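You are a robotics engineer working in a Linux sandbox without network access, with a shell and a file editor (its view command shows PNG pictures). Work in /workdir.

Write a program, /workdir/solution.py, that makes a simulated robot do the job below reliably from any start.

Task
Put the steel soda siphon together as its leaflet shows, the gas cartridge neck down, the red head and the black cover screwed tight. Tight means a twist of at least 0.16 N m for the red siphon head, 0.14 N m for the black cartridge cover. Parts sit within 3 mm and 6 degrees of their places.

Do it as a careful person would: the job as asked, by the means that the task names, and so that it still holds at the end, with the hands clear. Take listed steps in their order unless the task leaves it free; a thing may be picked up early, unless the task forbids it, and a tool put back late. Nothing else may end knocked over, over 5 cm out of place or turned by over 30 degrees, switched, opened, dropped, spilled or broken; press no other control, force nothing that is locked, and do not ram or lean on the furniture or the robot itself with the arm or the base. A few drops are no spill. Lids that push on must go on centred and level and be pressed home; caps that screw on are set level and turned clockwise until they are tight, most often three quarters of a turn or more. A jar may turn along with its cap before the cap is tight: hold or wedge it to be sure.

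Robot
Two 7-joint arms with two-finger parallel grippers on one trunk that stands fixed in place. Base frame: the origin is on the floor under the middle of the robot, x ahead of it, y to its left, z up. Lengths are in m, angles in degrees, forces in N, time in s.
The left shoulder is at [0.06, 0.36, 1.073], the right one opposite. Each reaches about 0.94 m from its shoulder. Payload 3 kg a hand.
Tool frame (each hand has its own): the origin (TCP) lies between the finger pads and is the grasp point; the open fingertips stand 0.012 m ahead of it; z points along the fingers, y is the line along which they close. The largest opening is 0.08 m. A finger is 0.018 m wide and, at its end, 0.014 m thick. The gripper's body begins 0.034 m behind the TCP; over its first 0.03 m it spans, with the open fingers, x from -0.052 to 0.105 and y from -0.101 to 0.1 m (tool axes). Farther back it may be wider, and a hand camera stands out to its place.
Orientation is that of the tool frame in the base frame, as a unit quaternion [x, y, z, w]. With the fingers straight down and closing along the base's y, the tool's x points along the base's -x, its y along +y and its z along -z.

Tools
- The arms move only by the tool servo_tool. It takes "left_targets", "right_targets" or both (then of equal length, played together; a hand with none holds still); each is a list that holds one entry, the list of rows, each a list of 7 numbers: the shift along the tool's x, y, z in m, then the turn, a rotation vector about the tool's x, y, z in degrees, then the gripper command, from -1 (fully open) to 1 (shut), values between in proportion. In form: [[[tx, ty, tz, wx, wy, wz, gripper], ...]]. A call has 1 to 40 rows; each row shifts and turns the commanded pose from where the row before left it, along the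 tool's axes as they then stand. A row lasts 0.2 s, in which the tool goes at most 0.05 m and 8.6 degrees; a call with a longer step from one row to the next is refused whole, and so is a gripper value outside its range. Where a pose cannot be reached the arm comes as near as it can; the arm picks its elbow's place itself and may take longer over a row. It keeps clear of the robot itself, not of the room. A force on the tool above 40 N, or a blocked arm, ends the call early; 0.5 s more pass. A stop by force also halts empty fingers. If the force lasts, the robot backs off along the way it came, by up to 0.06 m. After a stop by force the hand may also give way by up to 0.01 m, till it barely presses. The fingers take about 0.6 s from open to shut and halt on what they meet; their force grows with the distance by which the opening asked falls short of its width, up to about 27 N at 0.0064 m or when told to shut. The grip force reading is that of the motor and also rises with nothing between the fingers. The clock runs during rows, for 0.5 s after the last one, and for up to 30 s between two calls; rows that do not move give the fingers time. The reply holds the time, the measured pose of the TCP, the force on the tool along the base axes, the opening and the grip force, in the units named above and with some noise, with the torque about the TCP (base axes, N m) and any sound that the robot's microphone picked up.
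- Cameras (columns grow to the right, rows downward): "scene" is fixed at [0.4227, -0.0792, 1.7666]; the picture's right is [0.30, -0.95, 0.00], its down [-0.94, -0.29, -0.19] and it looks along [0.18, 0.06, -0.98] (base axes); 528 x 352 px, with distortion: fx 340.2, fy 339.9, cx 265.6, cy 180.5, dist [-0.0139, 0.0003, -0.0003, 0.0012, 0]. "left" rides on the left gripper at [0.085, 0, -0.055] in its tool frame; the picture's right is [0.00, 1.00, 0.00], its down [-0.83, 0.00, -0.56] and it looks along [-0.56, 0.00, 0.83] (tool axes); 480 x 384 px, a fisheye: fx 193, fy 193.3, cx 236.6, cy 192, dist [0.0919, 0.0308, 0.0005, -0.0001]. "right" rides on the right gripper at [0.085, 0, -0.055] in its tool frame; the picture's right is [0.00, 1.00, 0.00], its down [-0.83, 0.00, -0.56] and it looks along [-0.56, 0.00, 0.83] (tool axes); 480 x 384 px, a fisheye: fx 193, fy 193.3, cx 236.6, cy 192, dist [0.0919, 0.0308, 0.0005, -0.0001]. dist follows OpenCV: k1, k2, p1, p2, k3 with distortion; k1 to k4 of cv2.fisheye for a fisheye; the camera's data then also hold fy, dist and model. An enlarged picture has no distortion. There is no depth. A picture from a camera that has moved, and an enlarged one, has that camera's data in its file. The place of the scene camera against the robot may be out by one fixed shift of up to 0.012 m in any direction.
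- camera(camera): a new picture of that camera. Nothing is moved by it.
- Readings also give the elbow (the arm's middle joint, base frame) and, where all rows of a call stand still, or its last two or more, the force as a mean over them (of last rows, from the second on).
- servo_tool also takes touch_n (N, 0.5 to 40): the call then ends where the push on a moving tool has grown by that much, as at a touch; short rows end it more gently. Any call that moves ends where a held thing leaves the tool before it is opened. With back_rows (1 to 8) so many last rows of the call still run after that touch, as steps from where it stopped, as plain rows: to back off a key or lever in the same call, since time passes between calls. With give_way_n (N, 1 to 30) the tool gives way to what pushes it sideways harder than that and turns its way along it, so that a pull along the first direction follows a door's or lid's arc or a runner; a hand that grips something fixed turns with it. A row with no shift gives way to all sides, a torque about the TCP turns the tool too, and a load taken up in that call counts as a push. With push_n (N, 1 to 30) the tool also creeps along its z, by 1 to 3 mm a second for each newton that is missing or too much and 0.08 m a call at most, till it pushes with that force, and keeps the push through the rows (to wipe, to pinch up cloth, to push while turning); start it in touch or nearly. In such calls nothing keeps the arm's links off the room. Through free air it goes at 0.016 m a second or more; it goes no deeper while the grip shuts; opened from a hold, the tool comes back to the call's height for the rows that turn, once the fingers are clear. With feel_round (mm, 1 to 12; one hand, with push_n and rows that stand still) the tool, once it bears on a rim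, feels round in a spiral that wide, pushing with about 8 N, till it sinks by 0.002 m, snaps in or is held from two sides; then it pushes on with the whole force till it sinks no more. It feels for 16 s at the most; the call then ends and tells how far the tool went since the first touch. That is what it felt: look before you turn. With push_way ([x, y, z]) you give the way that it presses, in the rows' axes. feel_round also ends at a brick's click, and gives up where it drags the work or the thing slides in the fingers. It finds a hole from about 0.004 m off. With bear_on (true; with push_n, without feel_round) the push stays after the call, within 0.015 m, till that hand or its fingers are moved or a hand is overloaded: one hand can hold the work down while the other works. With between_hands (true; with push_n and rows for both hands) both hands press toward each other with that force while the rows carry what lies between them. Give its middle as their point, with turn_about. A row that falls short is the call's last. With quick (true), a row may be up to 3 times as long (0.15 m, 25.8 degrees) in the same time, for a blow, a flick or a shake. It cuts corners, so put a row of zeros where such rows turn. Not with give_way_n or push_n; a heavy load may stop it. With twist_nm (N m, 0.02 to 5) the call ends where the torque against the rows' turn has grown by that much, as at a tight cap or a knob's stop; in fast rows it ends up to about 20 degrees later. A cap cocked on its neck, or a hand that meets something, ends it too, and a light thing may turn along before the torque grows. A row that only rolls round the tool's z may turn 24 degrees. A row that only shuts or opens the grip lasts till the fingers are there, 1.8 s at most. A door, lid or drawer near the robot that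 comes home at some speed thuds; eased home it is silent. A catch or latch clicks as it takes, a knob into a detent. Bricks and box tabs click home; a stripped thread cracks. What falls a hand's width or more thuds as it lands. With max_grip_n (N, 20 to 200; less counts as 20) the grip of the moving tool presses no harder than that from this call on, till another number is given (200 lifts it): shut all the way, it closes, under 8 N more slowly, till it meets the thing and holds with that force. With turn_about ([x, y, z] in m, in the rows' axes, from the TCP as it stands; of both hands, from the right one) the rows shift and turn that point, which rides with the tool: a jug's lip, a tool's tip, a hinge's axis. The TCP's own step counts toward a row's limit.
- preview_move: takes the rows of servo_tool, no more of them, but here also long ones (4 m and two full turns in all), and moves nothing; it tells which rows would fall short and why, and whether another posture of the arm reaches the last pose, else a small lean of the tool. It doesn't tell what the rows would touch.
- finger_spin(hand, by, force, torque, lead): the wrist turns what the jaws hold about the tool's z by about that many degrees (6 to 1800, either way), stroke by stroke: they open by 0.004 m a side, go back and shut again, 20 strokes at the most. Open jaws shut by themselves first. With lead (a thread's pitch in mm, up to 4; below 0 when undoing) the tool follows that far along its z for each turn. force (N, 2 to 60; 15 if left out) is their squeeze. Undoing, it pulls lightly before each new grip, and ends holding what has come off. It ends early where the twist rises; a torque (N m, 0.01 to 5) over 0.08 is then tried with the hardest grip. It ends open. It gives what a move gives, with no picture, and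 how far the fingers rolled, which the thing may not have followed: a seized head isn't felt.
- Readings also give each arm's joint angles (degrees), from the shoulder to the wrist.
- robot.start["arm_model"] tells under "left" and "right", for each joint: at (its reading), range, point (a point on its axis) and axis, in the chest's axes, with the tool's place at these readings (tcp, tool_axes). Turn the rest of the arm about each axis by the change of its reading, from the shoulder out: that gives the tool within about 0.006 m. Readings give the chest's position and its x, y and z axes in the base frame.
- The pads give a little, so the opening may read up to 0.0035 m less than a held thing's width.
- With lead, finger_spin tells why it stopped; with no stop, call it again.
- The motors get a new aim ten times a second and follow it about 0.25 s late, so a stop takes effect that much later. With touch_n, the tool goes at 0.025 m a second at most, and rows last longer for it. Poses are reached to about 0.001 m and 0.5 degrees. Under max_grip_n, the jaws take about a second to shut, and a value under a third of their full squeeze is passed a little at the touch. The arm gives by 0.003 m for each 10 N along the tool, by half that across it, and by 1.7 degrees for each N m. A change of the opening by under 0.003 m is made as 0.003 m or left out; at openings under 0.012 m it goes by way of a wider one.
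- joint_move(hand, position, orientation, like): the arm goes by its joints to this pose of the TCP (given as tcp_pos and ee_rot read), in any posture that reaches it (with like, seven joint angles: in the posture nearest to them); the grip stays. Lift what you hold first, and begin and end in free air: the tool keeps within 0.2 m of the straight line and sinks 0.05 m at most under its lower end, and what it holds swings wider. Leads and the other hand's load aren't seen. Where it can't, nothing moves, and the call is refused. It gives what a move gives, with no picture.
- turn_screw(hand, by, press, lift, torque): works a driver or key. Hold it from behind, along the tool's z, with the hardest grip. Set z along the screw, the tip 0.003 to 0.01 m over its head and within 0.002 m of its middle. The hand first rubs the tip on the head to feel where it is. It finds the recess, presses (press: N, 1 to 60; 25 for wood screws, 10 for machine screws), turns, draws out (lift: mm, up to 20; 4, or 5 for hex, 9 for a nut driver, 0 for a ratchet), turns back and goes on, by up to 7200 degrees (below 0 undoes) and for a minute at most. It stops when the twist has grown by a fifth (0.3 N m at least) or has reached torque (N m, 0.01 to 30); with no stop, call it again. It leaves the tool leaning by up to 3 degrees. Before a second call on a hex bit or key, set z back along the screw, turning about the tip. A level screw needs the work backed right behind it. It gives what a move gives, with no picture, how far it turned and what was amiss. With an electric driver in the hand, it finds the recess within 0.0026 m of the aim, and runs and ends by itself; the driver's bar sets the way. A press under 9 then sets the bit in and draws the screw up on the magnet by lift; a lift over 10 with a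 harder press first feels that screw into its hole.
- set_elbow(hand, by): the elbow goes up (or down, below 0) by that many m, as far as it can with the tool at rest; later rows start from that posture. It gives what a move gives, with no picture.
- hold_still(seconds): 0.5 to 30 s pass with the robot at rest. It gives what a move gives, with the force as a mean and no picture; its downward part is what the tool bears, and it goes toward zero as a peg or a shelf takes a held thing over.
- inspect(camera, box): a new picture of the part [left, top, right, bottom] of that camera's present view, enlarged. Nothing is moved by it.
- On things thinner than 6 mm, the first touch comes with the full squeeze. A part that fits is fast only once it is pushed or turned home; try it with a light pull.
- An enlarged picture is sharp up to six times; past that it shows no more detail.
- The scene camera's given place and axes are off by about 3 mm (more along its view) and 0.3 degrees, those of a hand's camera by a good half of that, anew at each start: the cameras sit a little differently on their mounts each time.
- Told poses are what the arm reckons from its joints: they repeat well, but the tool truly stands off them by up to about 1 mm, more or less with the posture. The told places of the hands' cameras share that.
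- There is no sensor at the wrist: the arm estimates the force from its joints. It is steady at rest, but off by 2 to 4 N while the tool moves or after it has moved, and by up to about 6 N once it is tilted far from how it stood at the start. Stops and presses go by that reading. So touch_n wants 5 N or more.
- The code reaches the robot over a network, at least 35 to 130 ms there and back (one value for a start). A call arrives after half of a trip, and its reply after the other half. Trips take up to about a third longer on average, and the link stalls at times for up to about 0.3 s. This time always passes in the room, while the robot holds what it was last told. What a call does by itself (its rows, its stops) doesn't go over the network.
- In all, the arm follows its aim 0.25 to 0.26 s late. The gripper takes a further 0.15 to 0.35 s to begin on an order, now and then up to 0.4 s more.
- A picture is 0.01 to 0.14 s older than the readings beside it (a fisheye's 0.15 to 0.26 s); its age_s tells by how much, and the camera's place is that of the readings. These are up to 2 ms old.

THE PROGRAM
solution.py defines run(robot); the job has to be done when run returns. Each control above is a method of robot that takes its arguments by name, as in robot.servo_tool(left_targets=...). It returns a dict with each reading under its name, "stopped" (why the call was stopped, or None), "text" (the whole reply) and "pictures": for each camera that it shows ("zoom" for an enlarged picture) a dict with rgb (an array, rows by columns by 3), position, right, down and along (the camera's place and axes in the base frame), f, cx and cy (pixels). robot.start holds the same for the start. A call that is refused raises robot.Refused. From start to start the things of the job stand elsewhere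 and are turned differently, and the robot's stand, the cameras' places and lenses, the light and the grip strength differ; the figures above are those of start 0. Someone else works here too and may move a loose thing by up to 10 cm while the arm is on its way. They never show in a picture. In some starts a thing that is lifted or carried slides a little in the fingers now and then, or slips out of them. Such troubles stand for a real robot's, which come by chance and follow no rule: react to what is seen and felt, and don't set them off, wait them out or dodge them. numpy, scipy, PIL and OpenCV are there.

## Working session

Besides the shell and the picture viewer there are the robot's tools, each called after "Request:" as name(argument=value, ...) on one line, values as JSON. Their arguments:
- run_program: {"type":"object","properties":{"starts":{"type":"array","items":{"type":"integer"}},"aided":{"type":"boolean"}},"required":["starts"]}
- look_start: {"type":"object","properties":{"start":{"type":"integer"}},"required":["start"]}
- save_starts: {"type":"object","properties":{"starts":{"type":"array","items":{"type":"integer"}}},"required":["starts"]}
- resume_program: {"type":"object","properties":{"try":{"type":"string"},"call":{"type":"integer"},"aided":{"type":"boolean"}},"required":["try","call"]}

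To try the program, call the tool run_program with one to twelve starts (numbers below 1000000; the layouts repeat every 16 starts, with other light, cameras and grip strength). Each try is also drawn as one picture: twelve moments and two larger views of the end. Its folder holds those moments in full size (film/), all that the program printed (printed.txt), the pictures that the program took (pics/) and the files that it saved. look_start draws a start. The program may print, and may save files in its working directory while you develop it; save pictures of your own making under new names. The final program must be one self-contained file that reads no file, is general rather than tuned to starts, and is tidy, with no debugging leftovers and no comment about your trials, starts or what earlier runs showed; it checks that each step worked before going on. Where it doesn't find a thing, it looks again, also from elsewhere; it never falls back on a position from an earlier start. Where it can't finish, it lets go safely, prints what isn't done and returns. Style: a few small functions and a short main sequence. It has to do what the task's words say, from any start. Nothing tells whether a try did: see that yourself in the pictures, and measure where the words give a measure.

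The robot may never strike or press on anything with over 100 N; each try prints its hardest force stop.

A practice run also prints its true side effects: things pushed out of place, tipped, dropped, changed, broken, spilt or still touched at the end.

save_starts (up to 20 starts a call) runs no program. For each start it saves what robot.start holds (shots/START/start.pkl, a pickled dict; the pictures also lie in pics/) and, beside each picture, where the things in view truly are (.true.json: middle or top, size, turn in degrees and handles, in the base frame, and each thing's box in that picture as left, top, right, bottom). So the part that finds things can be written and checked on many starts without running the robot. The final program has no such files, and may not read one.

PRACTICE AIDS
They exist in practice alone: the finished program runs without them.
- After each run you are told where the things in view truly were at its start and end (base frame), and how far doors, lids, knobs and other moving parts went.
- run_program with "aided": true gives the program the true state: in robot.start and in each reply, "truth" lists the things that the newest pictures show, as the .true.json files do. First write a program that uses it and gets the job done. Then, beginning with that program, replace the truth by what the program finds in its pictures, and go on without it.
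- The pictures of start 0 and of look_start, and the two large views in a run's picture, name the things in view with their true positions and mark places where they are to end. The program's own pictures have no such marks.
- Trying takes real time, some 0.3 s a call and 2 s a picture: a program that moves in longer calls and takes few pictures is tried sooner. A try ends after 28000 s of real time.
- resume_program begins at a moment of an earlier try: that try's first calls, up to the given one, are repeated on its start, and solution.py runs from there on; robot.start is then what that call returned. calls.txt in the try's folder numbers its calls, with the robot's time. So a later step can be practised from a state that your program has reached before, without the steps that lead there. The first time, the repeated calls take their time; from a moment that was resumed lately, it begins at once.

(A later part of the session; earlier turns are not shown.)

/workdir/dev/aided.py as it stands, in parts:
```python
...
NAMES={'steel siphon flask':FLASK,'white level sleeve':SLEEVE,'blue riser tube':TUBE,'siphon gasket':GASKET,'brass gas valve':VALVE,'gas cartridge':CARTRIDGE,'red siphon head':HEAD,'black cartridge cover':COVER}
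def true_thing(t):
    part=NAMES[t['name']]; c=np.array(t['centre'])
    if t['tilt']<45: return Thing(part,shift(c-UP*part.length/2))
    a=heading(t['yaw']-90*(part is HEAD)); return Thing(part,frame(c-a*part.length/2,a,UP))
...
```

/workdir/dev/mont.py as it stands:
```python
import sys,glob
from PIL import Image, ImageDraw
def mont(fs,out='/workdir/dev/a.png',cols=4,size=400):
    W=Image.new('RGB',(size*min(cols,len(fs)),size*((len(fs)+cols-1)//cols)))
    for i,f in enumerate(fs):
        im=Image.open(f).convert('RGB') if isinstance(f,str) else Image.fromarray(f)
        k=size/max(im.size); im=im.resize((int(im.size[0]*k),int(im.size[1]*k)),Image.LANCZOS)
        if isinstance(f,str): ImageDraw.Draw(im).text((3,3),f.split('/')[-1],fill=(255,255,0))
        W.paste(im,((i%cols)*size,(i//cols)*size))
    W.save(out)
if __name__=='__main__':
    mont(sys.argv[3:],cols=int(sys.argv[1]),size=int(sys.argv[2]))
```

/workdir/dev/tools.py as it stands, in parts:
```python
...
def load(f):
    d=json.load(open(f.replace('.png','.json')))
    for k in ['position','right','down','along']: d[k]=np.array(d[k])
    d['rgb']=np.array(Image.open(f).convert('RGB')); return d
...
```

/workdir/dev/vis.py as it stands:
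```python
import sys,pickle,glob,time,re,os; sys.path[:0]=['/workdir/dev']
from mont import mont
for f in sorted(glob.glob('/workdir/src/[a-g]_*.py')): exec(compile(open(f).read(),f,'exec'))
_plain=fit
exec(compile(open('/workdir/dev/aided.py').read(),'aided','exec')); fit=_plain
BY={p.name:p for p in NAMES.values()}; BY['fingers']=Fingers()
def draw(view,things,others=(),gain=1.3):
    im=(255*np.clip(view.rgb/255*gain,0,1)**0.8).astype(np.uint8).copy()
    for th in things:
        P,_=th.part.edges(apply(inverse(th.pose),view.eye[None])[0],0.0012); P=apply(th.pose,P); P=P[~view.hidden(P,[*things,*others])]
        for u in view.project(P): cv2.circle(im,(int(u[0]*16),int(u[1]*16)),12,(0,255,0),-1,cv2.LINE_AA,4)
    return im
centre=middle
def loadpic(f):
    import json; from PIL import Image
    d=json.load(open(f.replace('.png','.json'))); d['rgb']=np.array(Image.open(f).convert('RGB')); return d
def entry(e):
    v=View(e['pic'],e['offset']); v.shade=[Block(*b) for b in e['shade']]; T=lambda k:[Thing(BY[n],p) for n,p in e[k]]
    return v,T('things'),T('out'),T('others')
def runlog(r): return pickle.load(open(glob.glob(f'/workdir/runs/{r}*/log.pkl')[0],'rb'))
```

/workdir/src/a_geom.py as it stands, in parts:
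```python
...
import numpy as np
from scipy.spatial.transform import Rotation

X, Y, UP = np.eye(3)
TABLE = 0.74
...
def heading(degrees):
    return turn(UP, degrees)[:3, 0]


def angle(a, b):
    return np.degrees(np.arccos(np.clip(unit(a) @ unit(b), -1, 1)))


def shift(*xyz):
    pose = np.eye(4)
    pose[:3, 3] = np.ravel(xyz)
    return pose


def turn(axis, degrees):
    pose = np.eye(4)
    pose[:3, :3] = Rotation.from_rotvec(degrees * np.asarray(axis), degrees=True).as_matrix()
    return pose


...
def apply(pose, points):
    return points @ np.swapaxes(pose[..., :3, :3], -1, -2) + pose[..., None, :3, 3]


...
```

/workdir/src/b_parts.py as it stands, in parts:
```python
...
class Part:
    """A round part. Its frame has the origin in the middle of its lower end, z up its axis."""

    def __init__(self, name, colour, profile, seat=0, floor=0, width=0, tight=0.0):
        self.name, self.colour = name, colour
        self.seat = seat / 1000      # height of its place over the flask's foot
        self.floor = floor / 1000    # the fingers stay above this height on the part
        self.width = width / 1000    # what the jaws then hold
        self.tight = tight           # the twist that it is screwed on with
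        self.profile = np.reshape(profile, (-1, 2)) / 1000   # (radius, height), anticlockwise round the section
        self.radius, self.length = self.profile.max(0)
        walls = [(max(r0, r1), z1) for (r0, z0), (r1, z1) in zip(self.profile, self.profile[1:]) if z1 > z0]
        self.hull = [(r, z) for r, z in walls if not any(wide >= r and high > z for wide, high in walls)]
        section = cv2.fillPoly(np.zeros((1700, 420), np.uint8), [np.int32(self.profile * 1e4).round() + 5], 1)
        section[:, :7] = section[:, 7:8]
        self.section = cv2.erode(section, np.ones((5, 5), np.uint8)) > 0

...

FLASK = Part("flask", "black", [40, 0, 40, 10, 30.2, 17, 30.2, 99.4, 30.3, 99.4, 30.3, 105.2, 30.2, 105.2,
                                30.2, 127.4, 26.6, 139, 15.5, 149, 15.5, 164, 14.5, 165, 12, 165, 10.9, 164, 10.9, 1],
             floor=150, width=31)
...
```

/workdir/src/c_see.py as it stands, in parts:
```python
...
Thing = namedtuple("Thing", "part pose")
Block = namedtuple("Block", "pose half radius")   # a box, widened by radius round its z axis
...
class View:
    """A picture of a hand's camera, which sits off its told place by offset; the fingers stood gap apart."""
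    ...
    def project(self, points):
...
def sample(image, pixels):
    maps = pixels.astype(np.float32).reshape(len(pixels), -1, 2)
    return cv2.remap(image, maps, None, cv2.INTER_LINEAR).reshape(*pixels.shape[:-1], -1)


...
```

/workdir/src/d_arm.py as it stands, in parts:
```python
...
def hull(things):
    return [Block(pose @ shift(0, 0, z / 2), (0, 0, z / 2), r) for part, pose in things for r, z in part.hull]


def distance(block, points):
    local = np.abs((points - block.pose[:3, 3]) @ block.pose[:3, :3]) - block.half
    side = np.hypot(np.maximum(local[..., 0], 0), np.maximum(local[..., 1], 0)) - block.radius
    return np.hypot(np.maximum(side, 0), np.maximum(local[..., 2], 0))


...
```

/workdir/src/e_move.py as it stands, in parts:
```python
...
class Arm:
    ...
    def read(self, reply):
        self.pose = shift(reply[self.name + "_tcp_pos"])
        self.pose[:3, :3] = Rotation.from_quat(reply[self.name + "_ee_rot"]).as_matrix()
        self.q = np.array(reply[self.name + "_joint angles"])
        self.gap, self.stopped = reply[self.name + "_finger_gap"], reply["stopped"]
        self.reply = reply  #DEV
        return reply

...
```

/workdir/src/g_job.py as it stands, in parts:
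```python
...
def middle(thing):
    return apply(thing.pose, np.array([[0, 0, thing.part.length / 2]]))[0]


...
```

View /workdir/dev/a.png

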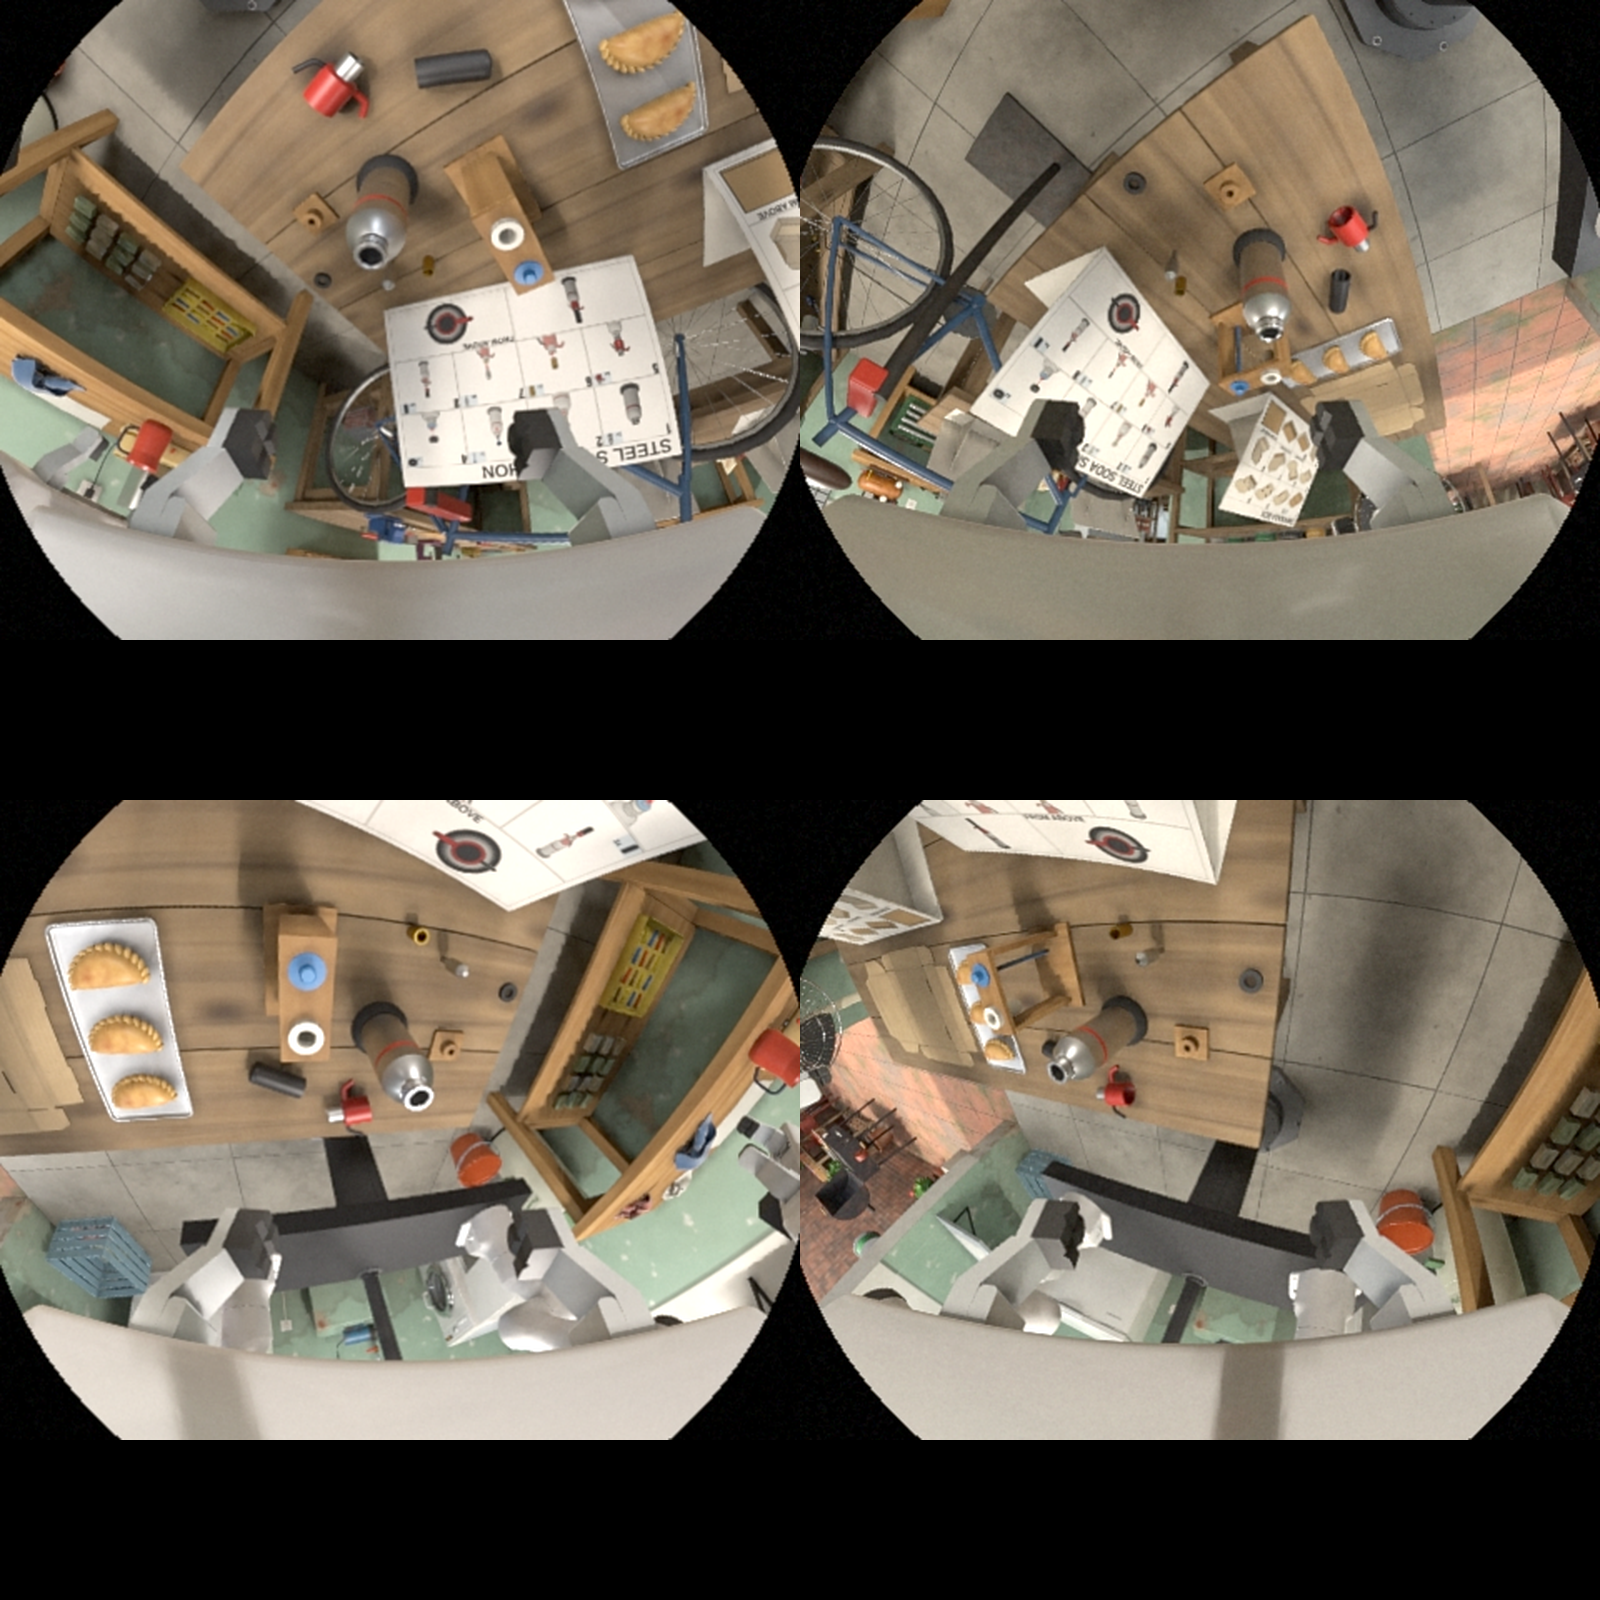

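```bash
cd /workdir && python3 - <<'E'
import re
s=open('src/b_parts.py').read()
s=s.replace('''    def __init__(self, name, colour, profile, seat=0, floor=0, width=0, tight=0.0):
        self.name, self.colour = name, colour
''','''    def __init__(self, name, profile, marks, seat=0, floor=0, width=0, hung=0, tight=0.0):
        self.name = name
        self.marks = marks           # its coloured stretches: colour, lower end, upper end, radius (mm)
        self.hung = hung / 1000      # height of its lower end over the table, in the tube holder
''')
a=s.index('FLASK = Part('); b=s.index('ONTO = ')
s=s[:a]+'''FLASK = Part("flask", [40, 0, 40, 10, 30.2, 17, 30.2, 99.4, 30.3, 99.4, 30.3, 105.2, 30.2, 105.2, 30.2, 127.4, 26.6, 139,
                       15.5, 149, 15.5, 164, 14.5, 165, 12, 165, 10.9, 164, 10.9, 1],
             [("steel", 125, 145, 26), ("red", 99, 105, 30), ("black", 0, 14, 40)], floor=150, width=31)
SLEEVE = Part("white sleeve", [7.3, 0, 8.8, 0, 10.4, 4, 10.4, 40, 14.8, 40, 14.8, 48, 8.9, 48, 7.3, 46],
              [("white", 40, 48, 15)], seat=125, floor=41.5, width=29.5, hung=100)
TUBE = Part("blue riser tube", [0, 0, 3.4, 0, 3.4, 113, 6.6, 119, 6.6, 125, 14.8, 125, 14.8, 128, 6.5, 128, 6.5, 137.5,
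                                5, 139, 0, 139],
            [("blue", 123, 130, 14), ("blue", 0, 113, 3.4)], seat=48, floor=129.5, width=13, hung=15)
GASKET = Part("gasket", [8.1, 0, 14.8, 0, 14.8, 8, 8.1, 8, 7, 7, 7, 1],
              [("black", 0, 8, 15)], seat=176, floor=1.5, width=29.5)
HEAD = Part("red head", [17.6, 0, 21, 0, 21, 39, 17.4, 42, 12.3, 42, 12.3, 63, 10.9, 64, 10.9, 42, 0, 42, 0, 31,
                         16.2, 31, 16.2, 1.4],
            [("red", 0, 42, 21), ("steel", 44, 64, 12)], seat=153, floor=44.5, width=24.5, tight=0.16)
HEAD.hull.append((0.05, 0.039))   # the spout and the lever
VALVE = Part("brass valve", [0, 0, 7.5, 0, 8.9, 1.6, 8.9, 32, 6.9, 32, 4.7, 28, 4.7, 16, 0, 16],
             [("brass", 0, 32, 9)], seat=195, floor=23.5, width=18)
CARTRIDGE = Part("gas cartridge", [0, 0, 3, 0, 4.1, 1, 4.1, 17, 8.9, 28, 8.9, 57, 3, 66, 0, 66],
                 [("steel", 48, 66, 8)], seat=207.5, floor=38, width=18)
COVER = Part("black cover", [13.8, 0, 16, 0, 16, 68, 15, 73.6, 7.7, 78, 0, 78, 0, 73, 12.6, 73, 12.6, 1.3],
             [("black", 0, 78, 16)], seat=205, floor=48, width=32, tight=0.14)
HOLDER = Part("tube holder", [0, 0, 22, 0, 22, 110, 0, 110], [("orange", 0, 110, 22)], width=44)   # its top plate
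'''+s[b:]
open('src/b_parts.py','w').write(s)
s=open('src/a_geom.py').read()
s=s.replace("from scipy.spatial.transform","from scipy import ndimage\nfrom scipy.spatial.transform")
open('src/a_geom.py','w').write(s)
E
cat > src/f_survey.py <<'E'


# ---------------------------------------------------------------- finding things

CELL = 0.003
GRID = np.stack(np.meshgrid(np.arange(0.42, 1.12, CELL), np.arange(-0.45, 0.5, CELL), TABLE, indexing="ij"), -1)[:, :, 0]
TINTS = np.float32([[1 / 3, 1 / 3, 1 / 3], [0.895, -0.005, -0.89], [0.665, -1.115, 0.45]])
COLOURS = {   # the limits of brightness, warmth and redness, against those of the table
    "wood": ((-9, -0.1, -0.1), (0.6, 0.1, 0.1)),
    "orange": ((-0.5, 0.1, -0.1), (0.7, 0.45, 0.15)),
    "brass": ((-9, 0.27, -9), (9, 9, -0.06)),
    "red": ((-9, -9, 0.17), (9, 9, 9)),
    "blue": ((-9, -9, -9), (9, -0.65, 9)),
    "black": ((-9, -0.65, -0.15), (-0.1, -0.13, 0.15)),
    "steel": ((-0.2, -0.65, -0.15), (9, -0.13, 0.15)),
    "white": ((0.5, -0.65, -0.15), (9, -0.13, 0.15))}


def stances(part):
    """The poses in which the part may rest over the middle of a cell."""
    centred = shift(0, 0, -part.length / 2)
    r, z = (part.profile - [0, part.length / 2]).T
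    height, tilt = min(((r * heading(tilt)[0] + z * heading(tilt)[1]).max(), tilt) for tilt in range(-10, 11))
    lying = [turn(UP, yaw) @ turn(Y, 90 + tilt) @ centred for yaw in range(0, 360, 6)]
    if part is HOLDER:
        return [shift(0, 0, 0.138) @ pose for pose in lying[:30]]
    standing = [shift(0, 0, z) for z in {0, part.hung}]
    return standing + [shift(0, 0, height) @ pose for pose in lying if part not in (FLASK, GASKET)]


class Survey:
    """What several wide pictures of the table show together."""

    def __init__(self, views):
        self.views, self.tints, self.valid, self.shares = views, [], [], {}
        for view in views:
            tints = np.log(cv2.GaussianBlur(view.rgb, None, 0.6) + 8) @ TINTS.T
            self.tints.append(tints - np.median(sample(tints, view.project(GRID[55:145, 100:215])), (0, 1)))
            rows, columns = np.indices(tints.shape[:2])
            self.valid.append(np.float32((rows < 238) & (np.hypot(rows - view.lens["cy"], columns - view.lens["cx"]) < 228)))

    def share(self, colour, height):
        """For each cell: the share of the pictures that see this colour at that height over it."""
        key = colour, round(height, 3)
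        if key not in self.shares:
            seen = np.zeros((*GRID.shape[:2], 2))
            for view, tints, valid in zip(self.views, self.tints, self.valid):
                mask = cv2.inRange(tints, *COLOURS[colour]) > 0
                seen += sample(np.dstack([mask * valid, valid]), view.project(GRID + height * UP))
            self.shares[key] = seen[..., 0] / (seen[..., 1] + 0.5)
        return self.shares[key]

    def strike(self, blocks):
        """Leaves out of the pictures what is known already."""
        self.shares = {}
        for (view, valid), block in itertools.product(zip(self.views, self.valid), blocks):
            corners = np.array([(sign * np.array(block.half) + (block.radius + 0.004) * heading(yaw)) for yaw in range(0, 360, 30)
                                for sign in itertools.product((1, -1), repeat=3)])
            cv2.fillConvexPoly(valid, cv2.convexHull(np.int32(view.project(apply(block.pose, corners)).round())), 0)

    def match(self, part, stance):
        """For each cell: how well the part's colours fill their places there, and end where they should."""
        around = np.dstack([*np.mgrid[-45:46, -45:46] * CELL, np.zeros((91, 91))])
        score = 0
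        for colour, *sizes in part.marks:
            low, high, radius = np.array(sizes) / 1000
            mark = Block(stance @ shift(0, 0, (low + high) / 2), (0, 0, (high - low) / 2), radius)
            away = distance(mark, around + mark.pose[2, 3] * UP)
            inside, halo = away < 0.001, (away > 0.005) & (away < 0.014)
            score += cv2.filter2D(self.share(colour, mark.pose[2, 3]) ** 2, -1, inside / inside.sum() - halo / halo.sum())
        return score / len(part.marks)

    def candidates(self, part):
        """The likeliest poses of the part."""
        poses = stances(part)
        scores = np.array([self.match(part, pose) for pose in poses])
        best, found = scores.max(0), []
        for _ in range(3):
            cell = np.unravel_index(best.argmax(), best.shape)
            found.append((best[cell], shift(GRID[cell]) @ poses[scores[:, cell[0], cell[1]].argmax()]))
            best[np.linalg.norm(GRID - GRID[cell], axis=2) < 0.03] = -1
        return found
E
cat > dev/t16.py <<'E'
from vis import *
def th_true(T,name):
    return true_thing(T[name])
for n in map(int,sys.argv[1:]):
    D=pickle.load(open(f'/workdir/runs/010_start{n}/data.pkl','rb')); T=D['truth']; t=time.time()
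    S=Survey([View(D[k]) for k in D if k[-1]=='raw']); line=f'{n} '
    c=S.candidates(HOLDER); h=Thing(HOLDER,c[0][1]); e=(middle(h)-T['tube holder']['centre'])[:2]*1000
    line+=f"holder {c[0][0]:.2f}/{c[1][0]:.2f} {np.linalg.norm(e):.0f}mm {angle(h.pose[:3,2],heading(T['tube holder']['yaw']+90))%180:.0f}|"
    for part in (FLASK,HEAD,SLEEVE,TUBE,COVER,VALVE,GASKET,CARTRIDGE):
        tr=true_thing(T[[k for k in NAMES if NAMES[k] is part][0]])
        c=S.candidates(part); th=Thing(part,c[0][1])
        line+=f" {part.name[-5:]} {c[0][0]:.2f}/{c[1][0]:.2f} {np.linalg.norm(middle(th)-middle(tr))*1000:.0f}mm {angle(th.pose[:3,2],tr.pose[:3,2]):.0f}|"
        S.strike(hull([tr]))
    print(line,round(time.time()-t,1))
E
cd dev && python3 t16.py 16 17 18 19 20 21 22 23
```

```text
16 holder 0.21/0.19 2mm 2| flask 0.24/0.11 3mm 0|  head 0.44/0.26 4mm 1| leeve 0.59/0.58 318mm 83|  tube 0.32/0.19 1mm 0| cover 0.49/0.30 8mm 178| valve 0.38/0.25 3mm 0| asket 0.46/0.38 1mm 0| ridge 0.69/0.51 2mm 0| 2.5
17 holder 0.18/0.17 6mm 179| flask 0.24/0.14 3mm 0|  head 0.30/0.27 4mm 0| leeve 0.44/0.42 3mm 0|  tube 0.29/0.14 1mm 0| cover 0.60/0.31 3mm 3| valve 0.45/0.39 1mm 0| asket 0.35/0.34 1mm 0| ridge 0.53/0.51 189mm 90| 2.5
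18 holder 0.20/0.19 42mm 177| flask 0.23/0.13 1mm 0|  head 0.49/0.27 2mm 6| leeve 0.56/0.55 276mm 83|  tube 0.29/0.15 2mm 0| cover 0.59/0.36 2mm 179| valve 0.48/0.20 1mm 0| asket 0.49/0.36 0mm 0| ridge 0.59/0.52 1mm 0| 2.5
19 holder 0.20/0.17 35mm 173| flask 0.25/0.11 1mm 0|  head 0.45/0.28 4mm 3| leeve 0.54/0.53 327mm 83|  tube 0.33/0.19 2mm 0| cover 0.52/0.34 5mm 1| valve 0.48/0.19 2mm 0| asket 0.57/0.23 2mm 0| ridge 0.66/0.51 1mm 0| 2.5
20 holder 0.24/0.14 25mm 61| flask 0.24/0.11 1mm 0|  head 0.54/0.27 1mm 3| leeve 0.52/0.52 278mm 83|  tube 0.32/0.05 2mm 0| cover 0.57/0.32 4mm 3| valve 0.57/0.18 1mm 0| asket 0.50/0.26 1mm 0| ridge 0.59/0.49 2mm 0| 2.5
21 holder 0.20/0.18 37mm 7| flask 0.23/0.13 2mm 0|  head 0.42/0.28 5mm 0| leeve 0.51/0.50 234mm 83|  tube 0.32/0.19 1mm 0| cover 0.65/0.35 4mm 179| valve 0.46/0.29 1mm 0| asket 0.56/0.38 0mm 0| ridge 0.54/0.53 1mm 0| 2.5
22 holder 0.21/0.18 46mm 170| flask 0.21/0.10 2mm 0|  head 0.43/0.28 1mm 2| leeve 0.48/0.48 292mm 83|  tube 0.33/0.19 1mm 0| cover 0.44/0.28 4mm 6| valve 0.39/0.26 2mm 0| asket 0.58/0.26 1mm 0| ridge 0.58/0.55 0mm 0| 2.2
23 holder 0.19/0.18 32mm 178| flask 0.25/0.11 2mm 0|  head 0.33/0.25 3mm 1| leeve 0.54/0.54 1mm 0|  tube 0.32/0.11 1mm 0| cover 0.61/0.32 4mm 0| valve 0.42/0.22 4mm 0| asket 0.47/0.24 1mm 0| ridge 0.61/0.49 1mm 0| 2.4
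```

```bash
cd /workdir/dev && cat > t17.py <<'E'
from vis import *
rows=[]
for n in map(int,sys.argv[1:]):
    D=pickle.load(open(f'/workdir/runs/010_start{n}/data.pkl','rb'))
    S=Survey([View(D[k]) for k in D if k[-1]=='raw'])
    rows.append(np.hstack([S.share(c,h)[::-1,::-1] for c,h in (('wood',0.004),('orange',0.138),('white',0.02),('steel',0.057),('black',0.004))]))
cv2.imwrite('a.png',np.clip(np.vstack(rows)*280,0,255).astype(np.uint8))
E
python3 t17.py 16 18 20 21 22
```

```text
(no output)
```

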